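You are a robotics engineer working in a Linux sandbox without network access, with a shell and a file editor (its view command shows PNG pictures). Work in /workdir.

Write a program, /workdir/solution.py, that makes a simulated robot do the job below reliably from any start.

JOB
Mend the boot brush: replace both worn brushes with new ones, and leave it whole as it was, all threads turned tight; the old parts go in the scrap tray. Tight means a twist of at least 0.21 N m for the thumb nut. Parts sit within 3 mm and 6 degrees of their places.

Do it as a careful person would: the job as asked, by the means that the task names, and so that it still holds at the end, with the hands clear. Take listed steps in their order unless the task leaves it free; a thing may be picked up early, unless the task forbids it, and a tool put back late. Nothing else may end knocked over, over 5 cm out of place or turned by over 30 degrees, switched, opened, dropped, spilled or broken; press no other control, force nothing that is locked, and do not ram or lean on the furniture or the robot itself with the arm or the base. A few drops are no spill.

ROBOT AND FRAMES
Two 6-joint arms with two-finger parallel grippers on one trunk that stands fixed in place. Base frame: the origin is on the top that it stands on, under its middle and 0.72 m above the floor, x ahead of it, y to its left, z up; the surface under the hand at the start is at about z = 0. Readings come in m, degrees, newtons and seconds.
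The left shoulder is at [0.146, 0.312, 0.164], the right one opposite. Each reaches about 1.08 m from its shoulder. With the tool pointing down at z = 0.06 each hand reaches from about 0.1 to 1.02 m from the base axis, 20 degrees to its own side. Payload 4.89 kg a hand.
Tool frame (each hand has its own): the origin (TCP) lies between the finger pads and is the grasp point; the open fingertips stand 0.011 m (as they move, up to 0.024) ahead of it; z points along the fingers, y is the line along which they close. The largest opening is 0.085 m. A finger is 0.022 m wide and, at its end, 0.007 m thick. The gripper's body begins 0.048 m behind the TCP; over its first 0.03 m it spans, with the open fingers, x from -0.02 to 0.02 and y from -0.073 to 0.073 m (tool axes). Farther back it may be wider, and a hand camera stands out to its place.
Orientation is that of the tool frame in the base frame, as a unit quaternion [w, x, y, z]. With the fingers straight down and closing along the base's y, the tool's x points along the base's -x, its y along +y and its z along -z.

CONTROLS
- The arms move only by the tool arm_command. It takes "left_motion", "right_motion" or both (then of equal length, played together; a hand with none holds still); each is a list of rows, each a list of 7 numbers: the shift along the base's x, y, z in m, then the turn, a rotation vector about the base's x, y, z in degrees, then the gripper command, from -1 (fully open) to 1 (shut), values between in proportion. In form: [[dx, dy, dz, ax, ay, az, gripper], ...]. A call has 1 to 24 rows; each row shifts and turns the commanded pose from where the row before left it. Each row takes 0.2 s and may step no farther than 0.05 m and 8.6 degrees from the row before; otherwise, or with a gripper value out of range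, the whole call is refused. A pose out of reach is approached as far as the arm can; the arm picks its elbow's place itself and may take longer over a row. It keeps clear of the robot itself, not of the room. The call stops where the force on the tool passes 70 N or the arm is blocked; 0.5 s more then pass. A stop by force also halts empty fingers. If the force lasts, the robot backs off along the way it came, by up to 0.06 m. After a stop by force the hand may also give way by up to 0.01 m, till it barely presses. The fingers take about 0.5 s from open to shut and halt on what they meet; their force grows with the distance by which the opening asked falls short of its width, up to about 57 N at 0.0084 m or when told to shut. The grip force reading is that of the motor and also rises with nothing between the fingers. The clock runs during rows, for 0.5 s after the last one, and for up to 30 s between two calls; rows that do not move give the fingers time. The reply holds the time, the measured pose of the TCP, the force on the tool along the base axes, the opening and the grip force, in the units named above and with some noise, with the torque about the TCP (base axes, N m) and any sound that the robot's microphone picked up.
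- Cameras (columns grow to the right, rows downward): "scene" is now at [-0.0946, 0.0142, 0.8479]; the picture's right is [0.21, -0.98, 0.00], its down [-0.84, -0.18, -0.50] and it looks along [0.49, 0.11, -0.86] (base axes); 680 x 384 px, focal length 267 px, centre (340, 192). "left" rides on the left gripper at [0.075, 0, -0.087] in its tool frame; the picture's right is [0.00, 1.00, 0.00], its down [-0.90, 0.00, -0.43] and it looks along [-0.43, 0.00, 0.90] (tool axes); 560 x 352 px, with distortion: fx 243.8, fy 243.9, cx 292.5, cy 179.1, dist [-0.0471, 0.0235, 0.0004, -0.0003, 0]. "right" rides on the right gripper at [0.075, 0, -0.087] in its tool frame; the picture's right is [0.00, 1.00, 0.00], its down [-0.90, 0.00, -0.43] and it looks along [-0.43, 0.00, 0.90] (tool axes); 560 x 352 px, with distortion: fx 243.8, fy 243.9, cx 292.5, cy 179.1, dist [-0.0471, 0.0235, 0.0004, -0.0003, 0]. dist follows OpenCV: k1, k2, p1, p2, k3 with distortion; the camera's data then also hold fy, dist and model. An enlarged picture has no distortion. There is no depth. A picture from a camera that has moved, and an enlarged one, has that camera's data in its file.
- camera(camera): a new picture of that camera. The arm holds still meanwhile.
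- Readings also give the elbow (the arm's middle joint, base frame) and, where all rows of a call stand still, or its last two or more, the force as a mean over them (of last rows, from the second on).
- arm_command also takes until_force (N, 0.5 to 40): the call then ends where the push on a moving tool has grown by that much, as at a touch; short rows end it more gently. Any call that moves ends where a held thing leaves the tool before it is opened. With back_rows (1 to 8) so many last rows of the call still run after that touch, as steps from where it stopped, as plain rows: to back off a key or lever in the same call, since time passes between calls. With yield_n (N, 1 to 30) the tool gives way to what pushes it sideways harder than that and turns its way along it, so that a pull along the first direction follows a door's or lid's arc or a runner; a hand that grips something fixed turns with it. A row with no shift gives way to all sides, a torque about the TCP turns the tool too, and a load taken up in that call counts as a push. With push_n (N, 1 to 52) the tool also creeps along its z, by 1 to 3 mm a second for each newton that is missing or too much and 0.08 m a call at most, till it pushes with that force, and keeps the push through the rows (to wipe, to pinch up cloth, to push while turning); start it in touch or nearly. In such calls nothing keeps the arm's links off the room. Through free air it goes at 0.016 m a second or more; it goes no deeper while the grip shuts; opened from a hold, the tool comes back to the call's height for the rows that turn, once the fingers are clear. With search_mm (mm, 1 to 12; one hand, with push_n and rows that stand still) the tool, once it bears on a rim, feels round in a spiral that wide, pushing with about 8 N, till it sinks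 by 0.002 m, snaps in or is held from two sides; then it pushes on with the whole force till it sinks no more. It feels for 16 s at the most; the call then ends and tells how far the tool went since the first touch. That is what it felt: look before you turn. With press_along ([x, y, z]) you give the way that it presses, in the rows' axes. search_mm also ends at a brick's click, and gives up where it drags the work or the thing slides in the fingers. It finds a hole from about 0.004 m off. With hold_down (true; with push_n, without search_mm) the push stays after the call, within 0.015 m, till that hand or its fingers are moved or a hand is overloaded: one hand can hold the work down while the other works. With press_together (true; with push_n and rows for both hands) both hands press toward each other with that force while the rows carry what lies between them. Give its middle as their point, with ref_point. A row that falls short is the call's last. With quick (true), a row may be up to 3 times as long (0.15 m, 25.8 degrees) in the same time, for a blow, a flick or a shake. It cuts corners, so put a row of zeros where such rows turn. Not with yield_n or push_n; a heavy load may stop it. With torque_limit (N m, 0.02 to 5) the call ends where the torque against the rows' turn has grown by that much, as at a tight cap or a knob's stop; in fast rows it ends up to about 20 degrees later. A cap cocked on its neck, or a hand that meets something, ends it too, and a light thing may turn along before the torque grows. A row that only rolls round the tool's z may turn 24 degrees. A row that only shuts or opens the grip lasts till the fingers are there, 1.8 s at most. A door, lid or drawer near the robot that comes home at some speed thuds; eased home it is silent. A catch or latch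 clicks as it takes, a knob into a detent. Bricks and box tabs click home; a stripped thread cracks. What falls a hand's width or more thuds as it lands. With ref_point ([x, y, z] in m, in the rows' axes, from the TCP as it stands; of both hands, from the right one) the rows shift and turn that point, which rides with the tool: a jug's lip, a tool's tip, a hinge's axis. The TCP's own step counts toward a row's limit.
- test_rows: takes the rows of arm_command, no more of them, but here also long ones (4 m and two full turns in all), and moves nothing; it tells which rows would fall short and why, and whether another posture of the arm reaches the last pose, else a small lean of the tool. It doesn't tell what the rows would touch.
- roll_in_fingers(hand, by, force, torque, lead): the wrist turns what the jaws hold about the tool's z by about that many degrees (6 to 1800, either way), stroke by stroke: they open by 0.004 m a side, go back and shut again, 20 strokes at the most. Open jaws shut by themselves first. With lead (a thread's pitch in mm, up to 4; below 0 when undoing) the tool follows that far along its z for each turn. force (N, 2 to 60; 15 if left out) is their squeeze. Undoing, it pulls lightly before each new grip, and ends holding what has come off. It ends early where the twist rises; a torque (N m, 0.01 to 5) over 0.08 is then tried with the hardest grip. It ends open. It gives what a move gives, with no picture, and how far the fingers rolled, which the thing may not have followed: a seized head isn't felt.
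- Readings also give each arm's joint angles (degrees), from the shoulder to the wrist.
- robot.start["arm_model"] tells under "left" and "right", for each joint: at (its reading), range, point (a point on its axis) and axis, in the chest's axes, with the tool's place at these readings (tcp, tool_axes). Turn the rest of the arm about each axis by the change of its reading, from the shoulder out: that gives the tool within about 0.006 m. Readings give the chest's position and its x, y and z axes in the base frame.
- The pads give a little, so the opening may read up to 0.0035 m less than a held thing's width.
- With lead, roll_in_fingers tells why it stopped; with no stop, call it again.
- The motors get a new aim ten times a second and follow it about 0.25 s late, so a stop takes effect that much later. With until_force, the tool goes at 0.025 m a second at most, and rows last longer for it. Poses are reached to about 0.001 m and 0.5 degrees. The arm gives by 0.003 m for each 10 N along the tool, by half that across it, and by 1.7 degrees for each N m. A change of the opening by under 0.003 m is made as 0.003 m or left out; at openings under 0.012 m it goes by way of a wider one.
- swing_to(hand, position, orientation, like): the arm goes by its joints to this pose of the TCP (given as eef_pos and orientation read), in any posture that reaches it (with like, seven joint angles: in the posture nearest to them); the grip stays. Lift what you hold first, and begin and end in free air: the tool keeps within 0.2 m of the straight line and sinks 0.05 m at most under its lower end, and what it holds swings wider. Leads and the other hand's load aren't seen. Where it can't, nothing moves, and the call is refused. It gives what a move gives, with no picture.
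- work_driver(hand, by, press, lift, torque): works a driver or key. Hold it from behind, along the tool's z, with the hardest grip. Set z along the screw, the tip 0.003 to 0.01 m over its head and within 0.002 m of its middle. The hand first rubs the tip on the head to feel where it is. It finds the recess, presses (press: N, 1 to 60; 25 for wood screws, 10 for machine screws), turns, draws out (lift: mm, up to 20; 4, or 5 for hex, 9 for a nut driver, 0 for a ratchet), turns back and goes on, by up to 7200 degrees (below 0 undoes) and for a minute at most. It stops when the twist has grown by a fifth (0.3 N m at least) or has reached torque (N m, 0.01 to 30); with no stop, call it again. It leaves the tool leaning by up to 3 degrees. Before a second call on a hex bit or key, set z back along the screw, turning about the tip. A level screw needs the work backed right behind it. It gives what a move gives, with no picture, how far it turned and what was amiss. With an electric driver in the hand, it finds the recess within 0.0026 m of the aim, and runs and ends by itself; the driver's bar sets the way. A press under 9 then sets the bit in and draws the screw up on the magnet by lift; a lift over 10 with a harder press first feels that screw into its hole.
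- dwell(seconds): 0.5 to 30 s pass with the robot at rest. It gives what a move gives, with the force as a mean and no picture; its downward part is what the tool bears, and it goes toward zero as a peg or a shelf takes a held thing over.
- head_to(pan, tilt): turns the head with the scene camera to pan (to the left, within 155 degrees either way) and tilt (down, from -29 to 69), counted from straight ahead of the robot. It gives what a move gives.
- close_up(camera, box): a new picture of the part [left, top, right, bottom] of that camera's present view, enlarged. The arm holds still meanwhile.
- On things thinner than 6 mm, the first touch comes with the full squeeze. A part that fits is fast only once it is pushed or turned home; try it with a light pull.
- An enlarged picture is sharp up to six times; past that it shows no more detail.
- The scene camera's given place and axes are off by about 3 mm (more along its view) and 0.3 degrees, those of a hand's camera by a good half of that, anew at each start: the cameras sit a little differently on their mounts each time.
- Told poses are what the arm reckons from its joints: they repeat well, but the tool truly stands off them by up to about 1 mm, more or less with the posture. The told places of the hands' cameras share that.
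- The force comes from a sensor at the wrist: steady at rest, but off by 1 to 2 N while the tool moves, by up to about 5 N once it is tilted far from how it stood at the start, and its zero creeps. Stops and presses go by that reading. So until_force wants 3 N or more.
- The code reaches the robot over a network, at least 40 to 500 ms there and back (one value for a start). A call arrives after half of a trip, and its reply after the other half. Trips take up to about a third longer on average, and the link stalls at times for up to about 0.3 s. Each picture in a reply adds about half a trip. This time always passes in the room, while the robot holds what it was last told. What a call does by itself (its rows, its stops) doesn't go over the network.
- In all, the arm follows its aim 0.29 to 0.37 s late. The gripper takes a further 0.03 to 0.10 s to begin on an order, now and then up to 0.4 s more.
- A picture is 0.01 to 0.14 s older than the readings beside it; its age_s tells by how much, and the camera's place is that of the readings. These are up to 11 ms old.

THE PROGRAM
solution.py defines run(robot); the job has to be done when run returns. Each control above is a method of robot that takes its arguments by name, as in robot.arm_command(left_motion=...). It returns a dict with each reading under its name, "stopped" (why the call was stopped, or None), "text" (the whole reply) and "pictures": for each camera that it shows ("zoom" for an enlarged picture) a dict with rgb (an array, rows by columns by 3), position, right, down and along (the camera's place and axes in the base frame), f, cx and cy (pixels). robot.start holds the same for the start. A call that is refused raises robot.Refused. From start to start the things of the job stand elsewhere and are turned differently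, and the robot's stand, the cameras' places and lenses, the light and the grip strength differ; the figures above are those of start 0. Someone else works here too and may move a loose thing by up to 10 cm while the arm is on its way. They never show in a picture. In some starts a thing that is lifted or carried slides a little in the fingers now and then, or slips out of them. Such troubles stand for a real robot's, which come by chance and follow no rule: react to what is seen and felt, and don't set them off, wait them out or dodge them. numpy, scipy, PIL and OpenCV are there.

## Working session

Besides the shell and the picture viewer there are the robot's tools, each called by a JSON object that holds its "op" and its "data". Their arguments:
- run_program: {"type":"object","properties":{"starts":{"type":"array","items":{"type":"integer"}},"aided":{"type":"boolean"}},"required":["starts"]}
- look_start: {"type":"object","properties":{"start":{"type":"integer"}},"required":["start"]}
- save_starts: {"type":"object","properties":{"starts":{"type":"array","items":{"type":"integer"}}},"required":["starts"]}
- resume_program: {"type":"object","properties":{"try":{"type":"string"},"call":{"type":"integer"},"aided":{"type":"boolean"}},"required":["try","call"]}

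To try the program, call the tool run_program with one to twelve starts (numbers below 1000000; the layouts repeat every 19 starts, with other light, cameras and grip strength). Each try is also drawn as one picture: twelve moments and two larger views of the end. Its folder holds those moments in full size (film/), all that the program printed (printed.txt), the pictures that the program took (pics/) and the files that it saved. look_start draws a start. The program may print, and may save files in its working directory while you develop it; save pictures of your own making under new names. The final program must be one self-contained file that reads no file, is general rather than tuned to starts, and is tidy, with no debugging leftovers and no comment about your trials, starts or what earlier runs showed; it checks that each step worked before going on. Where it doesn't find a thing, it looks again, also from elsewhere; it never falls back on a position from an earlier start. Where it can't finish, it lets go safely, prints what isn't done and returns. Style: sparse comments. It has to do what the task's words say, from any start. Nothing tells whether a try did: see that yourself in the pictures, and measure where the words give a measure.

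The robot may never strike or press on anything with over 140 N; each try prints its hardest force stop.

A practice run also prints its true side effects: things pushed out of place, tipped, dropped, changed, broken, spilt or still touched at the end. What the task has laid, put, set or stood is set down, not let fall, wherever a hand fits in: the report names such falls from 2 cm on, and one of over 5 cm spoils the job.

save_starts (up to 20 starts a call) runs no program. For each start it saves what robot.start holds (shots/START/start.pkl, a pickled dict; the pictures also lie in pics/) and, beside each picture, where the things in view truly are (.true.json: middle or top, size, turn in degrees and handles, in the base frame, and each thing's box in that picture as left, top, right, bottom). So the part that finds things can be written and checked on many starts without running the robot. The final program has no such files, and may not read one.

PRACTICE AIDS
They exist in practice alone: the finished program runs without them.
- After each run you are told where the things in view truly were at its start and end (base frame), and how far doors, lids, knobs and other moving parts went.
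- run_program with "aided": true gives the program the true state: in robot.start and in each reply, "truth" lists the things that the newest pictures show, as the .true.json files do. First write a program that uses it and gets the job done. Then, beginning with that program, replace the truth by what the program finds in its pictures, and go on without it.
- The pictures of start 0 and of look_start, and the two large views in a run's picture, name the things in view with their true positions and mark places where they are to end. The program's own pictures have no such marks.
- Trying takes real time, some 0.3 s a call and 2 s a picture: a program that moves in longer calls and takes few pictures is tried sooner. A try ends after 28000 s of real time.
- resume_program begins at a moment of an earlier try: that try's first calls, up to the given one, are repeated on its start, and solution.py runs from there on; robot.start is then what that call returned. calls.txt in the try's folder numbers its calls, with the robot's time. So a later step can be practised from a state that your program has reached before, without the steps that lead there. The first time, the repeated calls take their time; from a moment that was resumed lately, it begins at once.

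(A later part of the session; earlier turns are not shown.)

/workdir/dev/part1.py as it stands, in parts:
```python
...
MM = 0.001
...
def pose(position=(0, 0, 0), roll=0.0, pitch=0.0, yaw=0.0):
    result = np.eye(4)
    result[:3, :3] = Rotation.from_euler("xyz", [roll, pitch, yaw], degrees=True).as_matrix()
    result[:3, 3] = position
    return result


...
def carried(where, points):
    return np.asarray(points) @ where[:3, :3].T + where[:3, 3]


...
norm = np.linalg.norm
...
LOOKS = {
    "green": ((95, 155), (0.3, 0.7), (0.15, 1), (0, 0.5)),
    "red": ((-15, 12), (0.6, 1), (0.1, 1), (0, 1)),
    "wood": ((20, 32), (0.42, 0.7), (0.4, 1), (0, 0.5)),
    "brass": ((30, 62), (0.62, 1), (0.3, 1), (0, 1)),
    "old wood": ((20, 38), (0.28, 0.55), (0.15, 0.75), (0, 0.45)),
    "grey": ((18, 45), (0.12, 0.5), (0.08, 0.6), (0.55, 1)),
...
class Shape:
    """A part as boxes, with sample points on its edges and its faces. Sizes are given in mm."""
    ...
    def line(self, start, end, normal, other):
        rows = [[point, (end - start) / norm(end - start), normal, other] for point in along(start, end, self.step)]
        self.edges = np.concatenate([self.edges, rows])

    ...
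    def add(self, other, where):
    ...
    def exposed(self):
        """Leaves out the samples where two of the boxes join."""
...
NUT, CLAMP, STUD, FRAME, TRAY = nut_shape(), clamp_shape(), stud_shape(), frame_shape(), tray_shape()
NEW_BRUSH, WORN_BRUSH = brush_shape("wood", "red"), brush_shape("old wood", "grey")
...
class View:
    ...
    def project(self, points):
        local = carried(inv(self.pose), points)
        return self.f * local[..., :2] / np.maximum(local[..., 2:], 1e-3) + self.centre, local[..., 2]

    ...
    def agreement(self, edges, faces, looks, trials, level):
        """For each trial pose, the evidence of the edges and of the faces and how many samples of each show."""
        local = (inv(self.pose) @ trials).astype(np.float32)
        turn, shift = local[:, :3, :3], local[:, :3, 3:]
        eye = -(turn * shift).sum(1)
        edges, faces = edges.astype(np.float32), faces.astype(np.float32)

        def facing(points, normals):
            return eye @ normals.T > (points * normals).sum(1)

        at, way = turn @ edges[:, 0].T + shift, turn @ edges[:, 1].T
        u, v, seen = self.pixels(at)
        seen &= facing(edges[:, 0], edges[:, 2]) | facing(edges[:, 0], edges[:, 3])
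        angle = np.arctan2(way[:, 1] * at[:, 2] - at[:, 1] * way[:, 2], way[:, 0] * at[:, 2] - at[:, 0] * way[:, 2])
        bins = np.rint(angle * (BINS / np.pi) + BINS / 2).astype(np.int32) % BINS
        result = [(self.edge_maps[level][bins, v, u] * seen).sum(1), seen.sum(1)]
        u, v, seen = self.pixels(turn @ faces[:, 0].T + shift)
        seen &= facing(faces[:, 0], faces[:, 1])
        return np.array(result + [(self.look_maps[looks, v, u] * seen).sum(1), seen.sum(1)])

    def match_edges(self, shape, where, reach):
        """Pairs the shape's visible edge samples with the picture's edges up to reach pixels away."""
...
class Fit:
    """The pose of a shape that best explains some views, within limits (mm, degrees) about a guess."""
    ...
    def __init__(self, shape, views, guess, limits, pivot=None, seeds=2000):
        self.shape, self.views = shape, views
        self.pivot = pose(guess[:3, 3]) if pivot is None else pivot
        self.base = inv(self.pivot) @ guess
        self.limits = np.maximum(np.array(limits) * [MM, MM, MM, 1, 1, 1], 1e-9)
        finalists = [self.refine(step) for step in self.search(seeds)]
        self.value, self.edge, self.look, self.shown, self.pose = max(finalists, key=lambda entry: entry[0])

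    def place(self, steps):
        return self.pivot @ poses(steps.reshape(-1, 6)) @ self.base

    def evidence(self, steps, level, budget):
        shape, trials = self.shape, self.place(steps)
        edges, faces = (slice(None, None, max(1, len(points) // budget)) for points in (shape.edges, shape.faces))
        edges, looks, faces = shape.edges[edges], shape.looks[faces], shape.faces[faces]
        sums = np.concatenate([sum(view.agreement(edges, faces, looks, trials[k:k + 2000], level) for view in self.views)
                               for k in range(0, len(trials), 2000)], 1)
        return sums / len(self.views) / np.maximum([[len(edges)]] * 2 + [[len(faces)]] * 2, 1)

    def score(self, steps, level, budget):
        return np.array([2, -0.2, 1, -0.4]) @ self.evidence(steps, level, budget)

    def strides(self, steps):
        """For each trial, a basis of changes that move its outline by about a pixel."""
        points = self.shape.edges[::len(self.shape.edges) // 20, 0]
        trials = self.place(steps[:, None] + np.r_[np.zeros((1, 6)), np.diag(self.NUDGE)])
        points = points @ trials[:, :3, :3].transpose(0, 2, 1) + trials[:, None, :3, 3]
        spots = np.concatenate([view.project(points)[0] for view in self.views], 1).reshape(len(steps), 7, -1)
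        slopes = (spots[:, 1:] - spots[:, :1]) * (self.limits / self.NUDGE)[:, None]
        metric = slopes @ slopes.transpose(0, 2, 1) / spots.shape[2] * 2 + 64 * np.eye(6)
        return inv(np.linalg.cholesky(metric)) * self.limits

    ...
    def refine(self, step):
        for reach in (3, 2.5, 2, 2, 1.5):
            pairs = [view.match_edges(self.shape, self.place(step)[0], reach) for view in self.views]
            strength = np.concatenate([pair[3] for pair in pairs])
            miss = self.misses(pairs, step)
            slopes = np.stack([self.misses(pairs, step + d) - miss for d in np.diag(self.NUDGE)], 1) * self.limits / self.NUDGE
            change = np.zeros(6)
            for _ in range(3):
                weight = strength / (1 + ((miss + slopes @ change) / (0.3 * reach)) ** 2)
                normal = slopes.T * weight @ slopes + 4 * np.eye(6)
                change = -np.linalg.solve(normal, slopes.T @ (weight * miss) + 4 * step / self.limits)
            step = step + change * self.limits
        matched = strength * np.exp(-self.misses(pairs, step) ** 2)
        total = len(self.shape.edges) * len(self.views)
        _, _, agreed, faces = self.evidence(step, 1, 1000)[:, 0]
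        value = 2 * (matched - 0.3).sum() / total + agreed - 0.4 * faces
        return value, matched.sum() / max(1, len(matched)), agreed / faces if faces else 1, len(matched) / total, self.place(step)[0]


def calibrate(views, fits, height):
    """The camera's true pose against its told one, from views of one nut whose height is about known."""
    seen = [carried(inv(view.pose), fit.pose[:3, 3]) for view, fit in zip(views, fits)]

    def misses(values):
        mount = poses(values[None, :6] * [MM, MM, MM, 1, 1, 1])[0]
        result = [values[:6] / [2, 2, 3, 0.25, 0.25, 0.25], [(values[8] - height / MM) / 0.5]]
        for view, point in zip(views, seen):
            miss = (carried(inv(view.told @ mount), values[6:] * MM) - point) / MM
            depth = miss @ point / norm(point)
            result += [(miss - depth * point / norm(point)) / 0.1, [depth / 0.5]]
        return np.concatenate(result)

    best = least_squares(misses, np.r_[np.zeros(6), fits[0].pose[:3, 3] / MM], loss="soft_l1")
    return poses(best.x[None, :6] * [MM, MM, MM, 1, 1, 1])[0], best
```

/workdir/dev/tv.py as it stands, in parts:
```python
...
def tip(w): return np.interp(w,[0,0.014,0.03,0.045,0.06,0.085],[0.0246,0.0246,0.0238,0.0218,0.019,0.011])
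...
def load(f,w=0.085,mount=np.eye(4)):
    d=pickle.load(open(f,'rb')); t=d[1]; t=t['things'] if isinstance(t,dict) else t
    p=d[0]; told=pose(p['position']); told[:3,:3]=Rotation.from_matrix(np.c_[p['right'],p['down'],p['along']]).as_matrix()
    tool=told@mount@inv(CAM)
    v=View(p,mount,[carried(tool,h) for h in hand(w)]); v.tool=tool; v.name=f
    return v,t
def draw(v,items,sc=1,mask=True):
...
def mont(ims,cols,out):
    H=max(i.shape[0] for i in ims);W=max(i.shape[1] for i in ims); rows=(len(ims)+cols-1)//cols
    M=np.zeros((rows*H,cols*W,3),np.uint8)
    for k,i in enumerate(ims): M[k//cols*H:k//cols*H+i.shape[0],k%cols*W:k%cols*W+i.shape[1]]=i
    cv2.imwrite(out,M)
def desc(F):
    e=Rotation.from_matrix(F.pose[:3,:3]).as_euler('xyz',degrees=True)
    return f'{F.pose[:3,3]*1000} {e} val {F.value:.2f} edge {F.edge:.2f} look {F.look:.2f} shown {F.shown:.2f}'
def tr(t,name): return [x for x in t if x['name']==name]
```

View /workdir/pics/a.png

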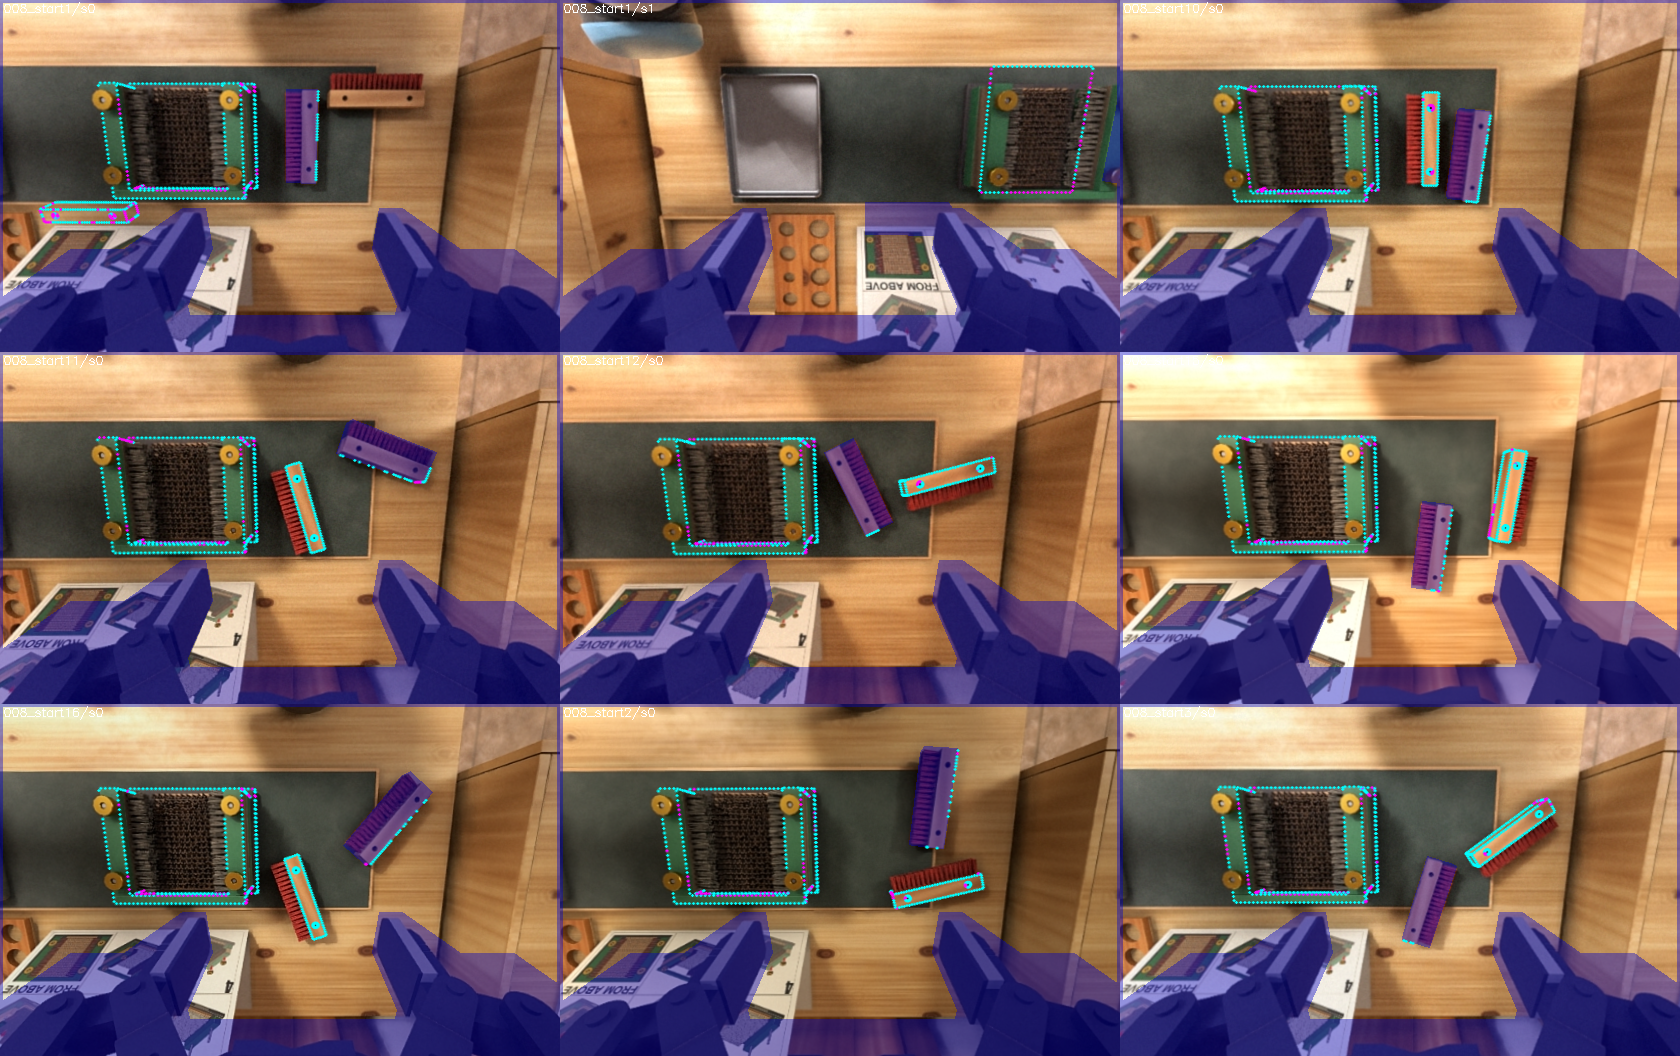

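```bash
cd /workdir && python3 - <<'E'
s=open('dev/part1.py').read()
s=s.replace('''"green": ((95, 155), (0.3, 0.7), (0.15, 1), (0, 0.5)),''','''"green": ((95, 155), (0.3, 0.7), (0.15, 1), (0, 1)),''')
s=s.replace('''"wood": ((20, 32), (0.42, 0.7), (0.4, 1), (0, 0.5)),''','''"wood": ((20, 34), (0.42, 0.72), (0.3, 1), (0, 1)),''')
s=s.replace('''(0.15, 0.75), (0, 0.45)),''','''(0.15, 0.75), (0, 0.6)),''')
s=s.replace('''        """For each trial pose, the evidence of the edges and of the faces and how many samples of each show."""''','''        """For each trial pose, the summed evidence and the count of the samples in view: edges, then each look."""''')
s=s.replace('''        result = [(self.edge_maps[level][bins, v, u] * seen).sum(1), seen.sum(1)]
''','''        evidence, count = (self.edge_maps[level][bins, v, u] * seen).sum(1), seen.sum(1)
''')
s=s.replace('''        return np.array(result + [(self.look_maps[looks, v, u] * seen).sum(1), seen.sum(1)])
''','''        kinds = (looks[:, None] == np.unique(looks)).astype(np.float32)
        return np.array([np.c_[evidence, self.look_maps[looks, v, u] * seen @ kinds], np.c_[count, seen @ kinds]])
''')
a=s.index('    def evidence(self'); b=s.index('    def strides')
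s=s[:a]+'''    def evidence(self, steps, level, budget):
        """How well the edges and the surfaces agree with each trial."""
        shape, trials = self.shape, self.place(steps)
        edges, faces = (slice(None, None, max(1, len(points) // budget) | 1) for points in (shape.edges, shape.faces))
        edges, looks, faces = shape.edges[edges], shape.looks[faces], shape.faces[faces]
        sums, counts = np.concatenate([sum(view.agreement(edges, faces, looks, trials[k:k + 2000], level) for view in self.views)
                                       for k in range(0, len(trials), 2000)], 1)
        edge = sums[:, 0] / np.maximum(counts[:, 0], 0.4 * len(edges))
        if not len(faces):
            return edge, np.ones(len(trials))
        kinds = (sums[:, 1:] + 0.3) / (counts[:, 1:] + 1)
        return edge, (kinds.mean(1) + kinds.min(1)) / 2

    def score(self, steps, level, budget):
        edge, look = self.evidence(steps, level, budget)
        return 2 * edge + look

'''+s[b:]
a=s.index('        total = len(self.shape.edges) * len(self.views)'); b=s.index('def calibrate')
s=s[:a]+'''        edge = matched.sum() / max(len(matched), 0.3 * len(self.shape.edges))
        look = self.evidence(step, 1, 1000)[1][0]
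        return edge + 0.5 * look, edge, look, self.place(step)[0]


'''+s[b:]
s=s.replace("self.value, self.edge, self.look, self.shown, self.pose =","self.value, self.edge, self.look, self.pose =")
open('dev/part1.py','w').write(s)
s=open('dev/tv.py').read().replace(" shown {F.shown:.2f}","")
s+='''
def corners(sh): return (sh.boxes[:,None,0]+sh.boxes[:,None,1]*np.array([[x,y,z] for x in(-1,1) for y in(-1,1) for z in(-1,1)]))
def block(vs,sh,T):
    for u in vs:
        for c in corners(sh): cv2.fillConvexPoly(u.free,cv2.convexHull(u.project(carried(T,c))[0].astype(np.int32)),0)
def whole(brush=None,clamp=False):
    sh=Shape(8).add(FRAME,pose())
    if brush: sh.add(brush,pose([0,-.082,.065])).add(brush,pose([0,.082,.065],yaw=180))
    if clamp: sh.add(CLAMP,pose([0,0,.088]))
    return sh.exposed()
'''
open('dev/tv.py','w').write(s)
E
cat > dev/t4.py <<'E'
from tv import *
ims=[]; M=pickle.load(open('dev/mounts.pkl','rb'))
W=whole(WORN_BRUSH,True)
for d in sorted(glob.glob('runs/00[89]_start*')):
    m=M.get(int(d.split('start')[1]),np.eye(4))
    v,t=load(d+'/s0.pkl',mount=m); v1,_=load(d+'/s1.pkl',mount=m); t0=time.time()
    F=Fit(W,[v,v1],pose([.37,.15,.009]),[150,400,0,0,0,180],seeds=30000); print(d[5:],'frame',desc(F))
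    block([v,v1],W,F.pose)
    T=Fit(TRAY,[v,v1],pose([.37,.0,.009]),[150,500,0,0,0,90],seeds=30000); print('     tray',desc(T))
    if '009' in d: ims.append(draw(v1,[(TRAY,T.pose)],3)[100:700,400:900])
    o=[]
    for k in range(3):
        B=Fit(NEW_BRUSH,[v,v1],pose([.37,.2,.024]),[200,480,5,6,6,180],seeds=40000)
        e=min(norm(B.pose[:3,3]-x['centre']) for x in tr(t,'new brush'))*1000
        o.append(f'err {e:.0f} e {B.edge:.2f} l {B.look:.2f}'); block([v,v1],NEW_BRUSH,B.pose)
    print('     ',o)
mont(ims[:9],4,'pics/a.png')
E
python3 dev/t4.py
```

```text
008_start1 frame [368.36 206.74   9.  ] [ 0.    0.   -0.06] val 0.92 edge 0.56 look 0.72
     tray [331.83 209.36   9.  ] [  0.     0.   -89.97] val 1.20 edge 0.78 look 0.83
      ['err 3 e 0.77 l 0.90', 'err 4 e 0.65 l 0.73', 'err 7 e 0.47 l 0.65']
008_start10 frame [369.53 208.74   9.  ] [0.   0.   0.02] val 0.88 edge 0.57 look 0.62
     tray [333.22 208.69   9.  ] [  0.     0.   -89.88] val 1.25 edge 0.77 look 0.96
      ['err 1 e 0.62 l 0.97', 'err 1 e 0.75 l 0.85', 'err 7 e 0.38 l 0.67']
008_start11 frame [371.37 211.33   9.  ] [ 0.    0.   -0.07] val 0.87 edge 0.54 look 0.66
     tray [ 360.1  -267.81    9.  ] [0.   0.   0.55] val 1.17 edge 0.73 look 0.87
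      ['err 2 e 0.87 l 0.78', 'err 2 e 0.84 l 0.75', 'err 203 e 0.55 l 0.12']
008_start12 frame [372.75 210.8    9.  ] [0.   0.   0.15] val 0.88 edge 0.53 look 0.68
     tray [ 362.29 -267.6     9.  ] [0.   0.   0.64] val 1.10 edge 0.67 look 0.86
      ['err 3 e 0.77 l 0.74', 'err 2 e 0.71 l 0.75', 'err 26 e 0.34 l 0.69']
008_start15 frame [368.48 213.46   9.  ] [0.   0.   0.06] val 0.88 edge 0.56 look 0.65
     tray [331.99 213.74   9.  ] [  0.     0.   -89.72] val 1.12 edge 0.63 look 0.97
      ['err 4 e 0.82 l 0.85', 'err 5 e 0.75 l 0.73', 'err 10 e 0.71 l 0.35']
008_start16 frame [367.46 210.77   9.  ] [ 0.    0.   -0.11] val 0.87 edge 0.56 look 0.61
     tray [356.3  218.33   9.  ] [0.   0.   0.11] val 1.22 edge 0.75 look 0.94
      ['err 4 e 0.90 l 0.81', 'err 2 e 0.82 l 0.77', 'err 5 e 0.16 l 0.68']
008_start2 frame [369.95 210.18   9.  ] [0.   0.   0.22] val 0.70 edge 0.45 look 0.50
     tray [ 357.27 -268.72    9.  ] [0.   0.   0.28] val 1.04 edge 0.68 look 0.71
      ['err 1 e 0.81 l 0.79', 'err 2 e 0.79 l 0.76', 'err 15 e 0.40 l 0.42']
008_start3 frame [366.65 210.69   9.  ] [0.   0.   0.02] val 0.83 edge 0.56 look 0.54
     tray [329.53 205.31   9.  ] [  0.     0.   -90.17] val 1.30 edge 0.81 look 0.97
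      ['err 4 e 0.65 l 0.72', 'err 2 e 0.74 l 0.75', 'err 213 e 0.78 l 0.08']
008_start4 frame [367.29 205.71   9.  ] [0.  0.  0.1] val 0.90 edge 0.55 look 0.70
     tray [329.88 206.47   9.  ] [  0.     0.   -89.99] val 1.26 edge 0.78 look 0.97
      ['err 5 e 0.72 l 0.96', 'err 5 e 0.74 l 0.75', 'err 5 e 0.56 l 0.30']
008_start6 frame [371.96 208.94   9.  ] [0.  0.  0.2] val 0.85 edge 0.52 look 0.66
     tray [335.59 209.72   9.  ] [  0.     0.   -89.95] val 1.26 edge 0.78 look 0.97
      ['err 3 e 0.65 l 0.75', 'err 2 e 0.68 l 0.74', 'err 209 e 0.76 l 0.11']
008_start7 frame [369.01 208.97   9.  ] [0.   0.   0.12] val 0.85 edge 0.58 look 0.54
     tray [357.27 205.73   9.  ] [0.   0.   0.07] val 1.25 edge 0.77 look 0.97
      ['err 2 e 0.90 l 0.79', 'err 2 e 0.89 l 0.73', 'err 259 e 0.80 l 0.08']
008_start8 frame [366.08 208.3    9.  ] [ 0.    0.   -0.05] val 0.88 edge 0.53 look 0.70
     tray [ 355.26 -269.81    9.  ] [0.   0.   0.08] val 1.16 edge 0.75 look 0.82
      ['err 4 e 0.80 l 0.91', 'err 5 e 0.83 l 0.75', 'err 4 e 0.45 l 0.37']
009_start13 frame [370.71 208.23   9.  ] [0.  0.  0.1] val 0.90 edge 0.57 look 0.67
     tray [ 359.9  -269.59    9.  ] [0.   0.   0.43] val 1.14 edge 0.73 look 0.83
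      ['err 2 e 0.83 l 0.75', 'err 2 e 0.84 l 0.75', 'err 205 e 0.75 l 0.09']
009_start14 frame [369.03 209.07   9.  ] [0.   0.   0.04] val 0.88 edge 0.59 look 0.59
     tray [ 357.91 -269.46    9.  ] [0.   0.   0.16] val 1.17 edge 0.76 look 0.82
      ['err 2 e 0.85 l 0.76', 'err 2 e 0.80 l 0.81', 'err 17 e 0.46 l 0.58']
009_start5 frame [369.16 207.44   9.  ] [0.   0.   0.16] val 0.86 edge 0.59 look 0.55
     tray [332.64 200.59   9.  ] [  0.     0.   -89.85] val 1.17 edge 0.76 look 0.83
      ['err 3 e 0.88 l 0.88', 'err 3 e 0.85 l 0.74', 'err 219 e 0.70 l 0.08']
009_start9 frame [372.04 206.98   9.  ] [0.   0.   0.23] val 0.87 edge 0.54 look 0.66
     tray [ 361.09 -270.19    9.  ] [0.   0.   0.57] val 1.17 edge 0.74 look 0.86
      ['err 4 e 0.92 l 0.75', 'err 4 e 0.88 l 0.74', 'err 185 e 0.44 l 0.09']
```

View /workdir/pics/a.png

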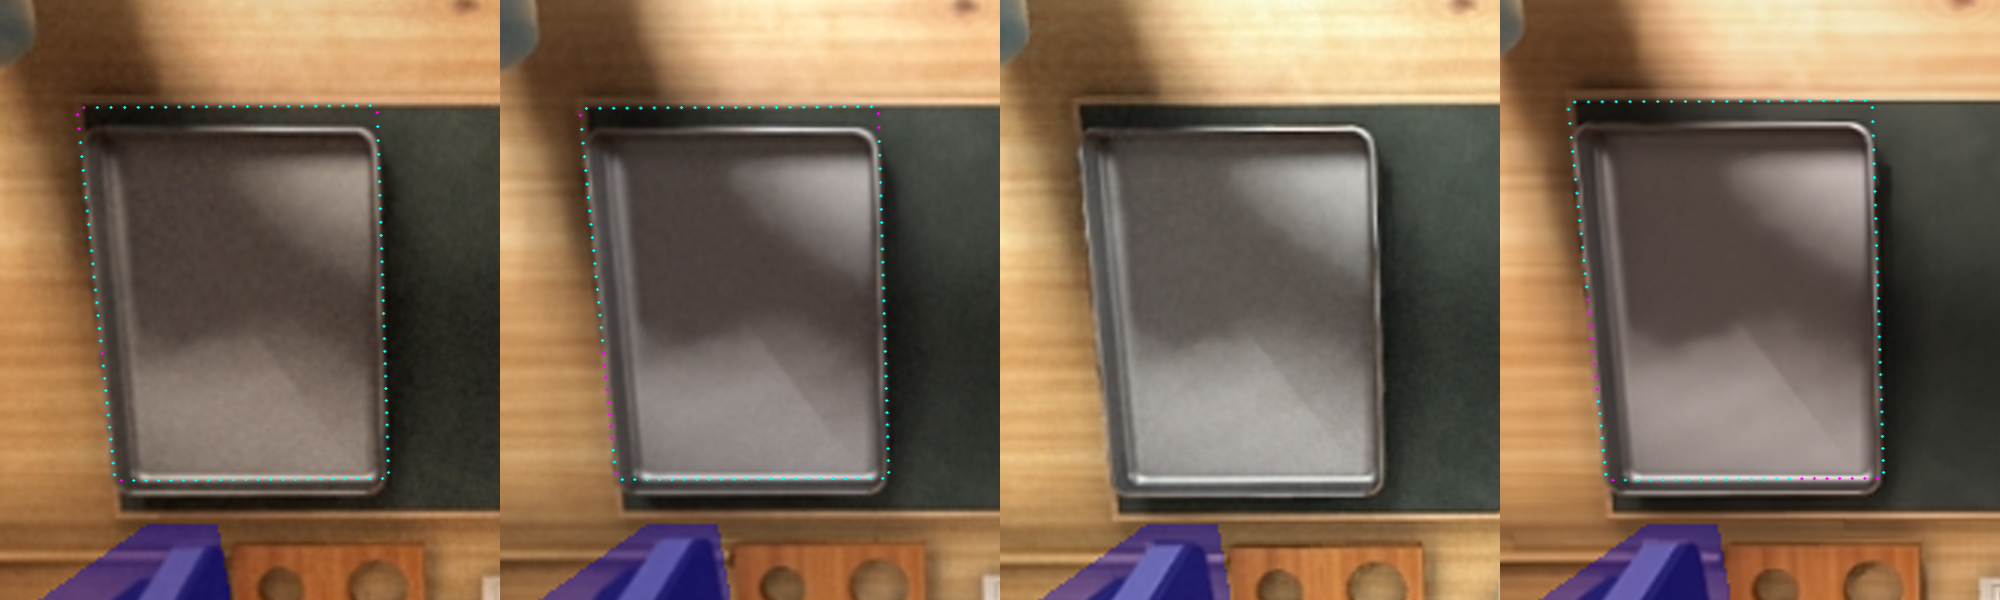

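```bash
cd /workdir && cat > dev/t5.py <<'E'
from tv import *
M=pickle.load(open('dev/mounts.pkl','rb'))
# calibrate start 0
V=[];FF=[]
for n in ('cal0','cal120','cal-120','cal60','cal-60'):
    v,t=load(f'runs/005_start0/{n}.pkl',.0425); c=min((x['centre'] for x in tr(t,'thumb nut')),key=lambda c:norm(np.array(c)-v.tool[:3,3]))
    F=Fit(NUT,[v],pose(c),[6,6,8,0,0,15]); V.append(v);FF.append(F); print(n,desc(F))
M[0],b=calibrate(V,FF,.111); print(b.x); pickle.dump(M,open('dev/mounts.pkl','wb'))
def scan(vs,T,mk,vals):
    out=[]
    for a in vals:
        sh=mk(a); r=[]
        for v in vs:
            pt,fo,no,st=v.match_edges(sh,T,1.5)
            if len(pt): r.append((st*np.exp(-2*((v.project(carried(T,pt))[0]-fo)*no).sum(1)**2)))
        out.append(np.concatenate(r).mean() if r else 0)
    return ' '.join(f'{a}:{o:.2f}' for a,o in zip(vals,out))
def seg(a,b):
    s=Shape(4); s.line(np.array(a)*MM,np.array(b)*MM,[0,0,1],[0,0,1]); return s
vs=[load(f'runs/009_start{s}/s1.pkl',mount=M[s])[0] for s in(5,9,13,14)]
T=pose([.3705,-.2705,.009])
for sg in(-1,1):
    print('x',sg,scan(vs,T,lambda a:seg([sg*a,-70,26],[sg*a,70,26]),range(104,122)))
    print('y',sg,scan(vs,T,lambda a:seg([-90,sg*a,26],[90,sg*a,26]),range(80,96)))
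ims=[]
for n,w,sh in(('bareA',.075,whole()),('bareB',.075,whole()),('worn1A',.075,whole()),('clampH',.04,whole(WORN_BRUSH)),('clampB',.085,whole(WORN_BRUSH,True)),('clampK',.04,whole(NEW_BRUSH))):
    v,t=load(f'runs/006_start0/{n}.pkl',w,M[0]); F=Fit(sh,[v],pose([.37,.21,.009]),[10,10,0,0,0,5]); print(n,desc(F)); ims.append(draw(v,[(sh,F.pose)],1.5))
mont(ims,2,'pics/a.png')
E
python3 dev/t5.py
```

```text
cal0 [313.37 116.16 111.69] [ 0.    0.   -0.07] val 1.22 edge 0.79 look 0.86
cal120 [309.2  115.71 111.6 ] [ 0.    0.   -0.22] val 1.11 edge 0.76 look 0.69
cal-120 [311.41 112.44 111.3 ] [0.  0.  0.1] val 1.03 edge 0.83 look 0.39
cal60 [311.28 117.15 111.77] [0.   0.   0.03] val 1.17 edge 0.76 look 0.80
cal-60 [313.42 113.75 111.57] [ 0.    0.   -0.01] val 1.18 edge 0.77 look 0.82
[ -1.15  -1.82  -0.32   0.07  -0.05  -0.01 311.39 114.84 111.01]
x -1 104:0.21 105:0.33 106:0.36 107:0.43 108:0.39 109:0.28 110:0.37 111:0.37 112:0.49 113:0.57 114:0.39 115:0.44 116:0.49 117:0.39 118:0.23 119:0.11 120:0.07 121:0.08
y -1 80:0.24 81:0.06 82:0.01 83:0.07 84:0.21 85:0.39 86:0.55 87:0.57 88:0.44 89:0.40 90:0.40 91:0.32 92:0.20 93:0.14 94:0.13 95:0.10
x 1 104:0.57 105:0.50 106:0.45 107:0.42 108:0.47 109:0.52 110:0.45 111:0.37 112:0.46 113:0.62 114:0.61 115:0.47 116:0.47 117:0.38 118:0.17 119:0.04 120:0.01 121:0.02
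y 1 80:0.24 81:0.40 82:0.50 83:0.43 84:0.30 85:0.32 86:0.39 87:0.26 88:0.17 89:0.34 90:0.63 91:0.74 92:0.41 93:0.10 94:0.04 95:0.10
bareA [372.43 210.46   9.  ] [ 0.   0.  -0.4] val 0.99 edge 0.52 look 0.95
bareB [378.37 209.67   9.  ] [ 0.    0.   -0.45] val 0.93 edge 0.45 look 0.95
worn1A [369.91 211.04   9.  ] [ 0.    0.   -0.05] val 0.73 edge 0.46 look 0.55
clampH [369.72 210.12   9.  ] [ 0.    0.   -0.07] val 0.96 edge 0.59 look 0.75
clampB [369.96 210.93   9.  ] [ 0.   0.  -0.1] val 0.82 edge 0.56 look 0.51
clampK [370.32 209.68   9.  ] [ 0.    0.   -0.01] val 0.74 edge 0.55 look 0.38
```

View /workdir/pics/a.png

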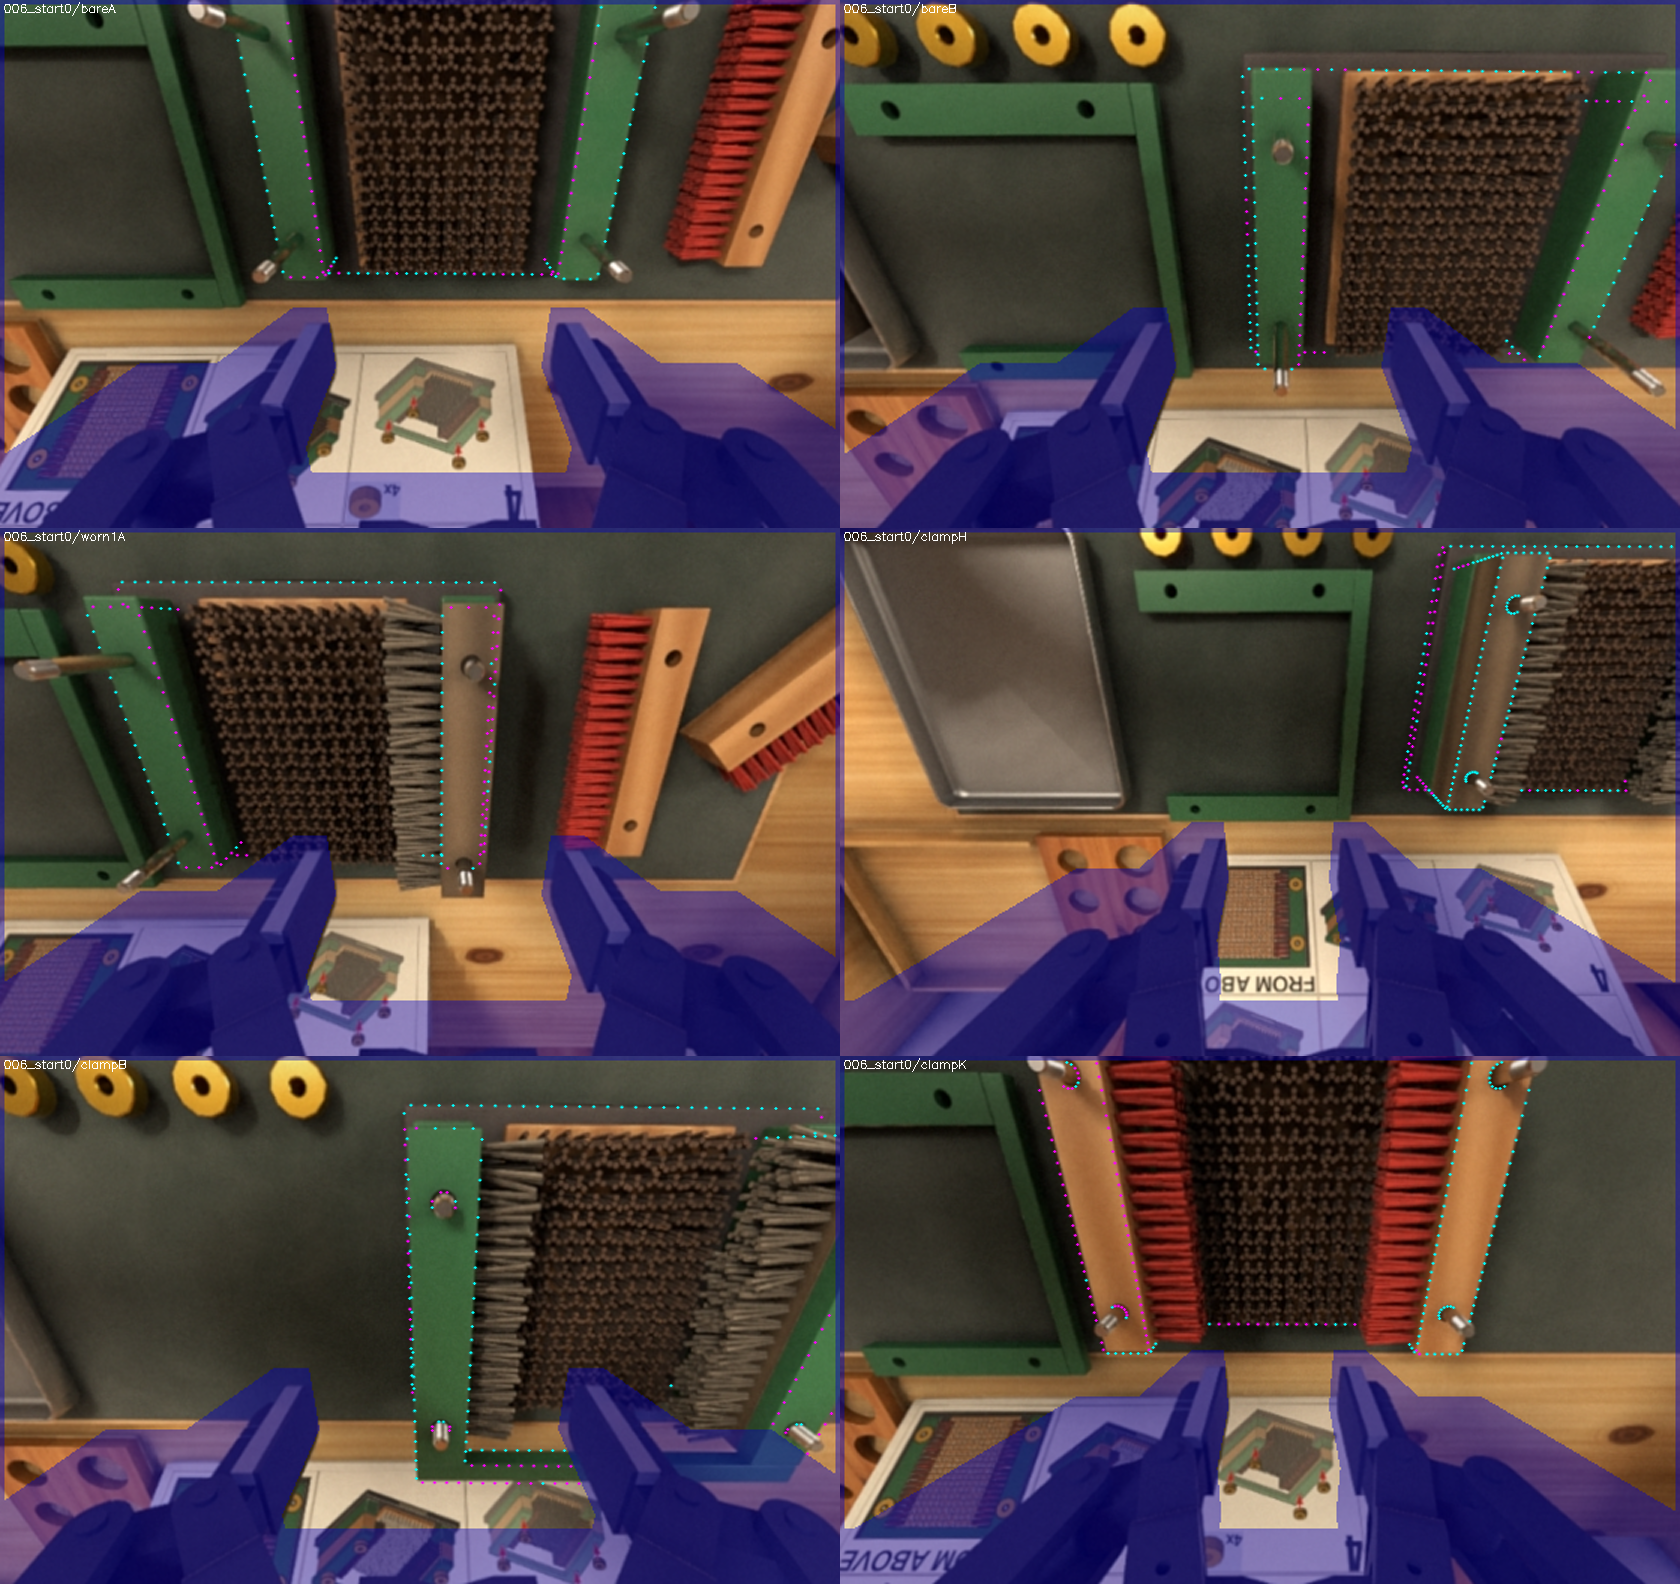

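```bash
cd /workdir && cat > dev/t6.py <<'E'
from tv import *
M=pickle.load(open('dev/mounts.pkl','rb'))
def scan(vs,T,mk,vals):
    out=[]
    for a in vals:
        sh=mk(a); r=[]
        for v in vs:
            pt,fo,no,st=v.match_edges(sh,T,1.5)
            if len(pt): r.append((st*np.exp(-2*((v.project(carried(T,pt))[0]-fo)*no).sum(1)**2)))
        out.append(np.concatenate(r).mean() if r else 0)
    out=np.array(out); pk=[i for i in range(1,len(out)-1) if out[i]>out[i-1] and out[i]>=out[i+1] and out[i]>0.25]
    return ' '.join(f'{vals[i]:.1f}:{out[i]:.2f}' for i in pk)
def seg(a,b):
    s=Shape(2); s.line(np.array(a)*MM,np.array(b)*MM,[0,0,1],[0,0,1]); return s
L=lambda *ns:[load(f'runs/006_start0/{n}.pkl',.075,M[0])[0] for n in ns]
T=pose([.3696,.2105,.009]); vs=L('bareA','bareB','bareC'); r=lambda a,b:np.arange(a,b,.5)
for sg in(-1,1):
  for v in vs:
    print(v.name[-9:],'wall y',sg,scan([v],T,lambda a:seg([-70,sg*a,48],[70,sg*a,48]),r(74,116)),'| x-',scan([v],T,lambda a:seg([-a,sg*84,48],[-a,sg*108,48]),r(80,100)),'| x+',scan([v],T,lambda a:seg([a,sg*84,48],[a,sg*108,48]),r(80,100)))
print('base x',scan(vs[1:],T,lambda a:seg([-a,-80,10],[-a,80,10]),r(90,110)))
print('bed x',scan(vs[1:],T,lambda a:seg([-a,-50,20],[-a,50,20]),r(80,105)))
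vs=L('clampA','clampB','clampC','clampD')
for v in vs:
    print(v.name[-10:],'cross',scan([v],T,lambda a:seg([a,-70,94],[a,70,94]),r(74,108)),'| bar y',scan([v],T,lambda a:seg([-50,-a,94],[50,-a,94]),r(76,116)),'| end',scan([v],T,lambda a:seg([-a,-108,94],[-a,-84,94]),r(78,95)))
ims=[]
for n,w in(('clampE',.028),('new0C',.056),('clampH',.04),('newA',.075)):
    v=load(f'runs/006_start0/{n}.pkl',w,M[0])[0]; im=cv2.resize(np.clip(v.rgb[:,:,::-1]*1.8,0,255).astype(np.uint8),None,fx=1.5,fy=1.5)
    t=tip(w)
    for x,col in((0.011,(0,255,0)),):
        for y in np.arange(0,0.081,0.01):
            for z in np.arange(-0.06,0.031,0.01):
                s=v.project(carried(v.tool,[x,y,z]))[0]*1.5; cv2.circle(im,tuple(s.astype(int)),2,(0,255,255) if abs(z)<1e-6 or abs(y-.05)<1e-6 else col,-1)
    ims.append(im)
mont(ims,2,'pics/a.png')
E
python3 dev/t6.py
```

```text
bareA.pkl wall y -1 74.5:0.32 80.5:0.86 110.0:0.71 | x-  | x+ 89.5:0.92 92.5:0.25
bareB.pkl wall y -1 77.5:0.31 80.5:0.90 111.0:0.79 115.0:0.45 | x- 88.0:0.55 90.0:0.74 94.0:0.37 96.5:0.87 99.0:0.44 | x+ 89.0:0.26 93.0:0.89
bareC.pkl wall y -1 79.5:0.85 109.5:0.72 | x- 88.0:0.61 90.0:0.79 | x+ 86.5:0.28 87.5:0.28
bareA.pkl wall y 1 80.5:0.96 83.5:0.26 110.0:0.87 | x-  | x+ 89.5:0.84 96.0:0.62
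bareB.pkl wall y 1 79.5:0.96 109.5:0.71 | x- 87.5:0.55 89.5:0.81 | x+ 
bareC.pkl wall y 1 81.5:0.84 111.0:0.87 115.0:0.62 | x- 87.5:0.51 90.0:0.82 94.0:0.47 96.5:0.73 | x+ 88.0:0.33 92.5:0.73 98.0:0.27
base x 91.0:0.70 97.5:0.36 100.0:0.66 102.0:0.34
bed x 80.5:0.31 82.5:0.34 85.0:0.36 88.0:0.31 90.5:0.79 96.5:0.43 99.0:0.69 101.0:0.43
clampA.pkl cross 78.0:0.79 83.5:0.87 86.5:0.65 97.5:0.89 | bar y 76.5:0.45 81.5:0.93 109.5:0.93 | end 
clampB.pkl cross 83.5:0.86 97.0:0.98 | bar y 79.0:0.34 81.5:0.94 109.5:0.77 | end 85.0:0.52 87.0:0.71 90.5:0.31 92.0:0.57
clampC.pkl cross 75.5:0.36 77.5:0.38 78.5:0.34 80.5:0.34 82.5:0.28 84.0:0.61 86.0:0.58 97.0:0.26 99.0:0.65 101.0:0.28 | bar y 77.0:0.29 81.5:0.74 109.5:0.78 | end 83.5:1.00
clampD.pkl cross 76.0:0.36 77.5:0.37 79.0:0.33 80.0:0.38 82.5:0.33 84.0:0.63 86.0:0.29 97.0:0.36 98.5:0.68 100.5:0.37 | bar y 78.0:0.27 81.5:0.57 109.5:0.53 115.0:0.31 | end 
```

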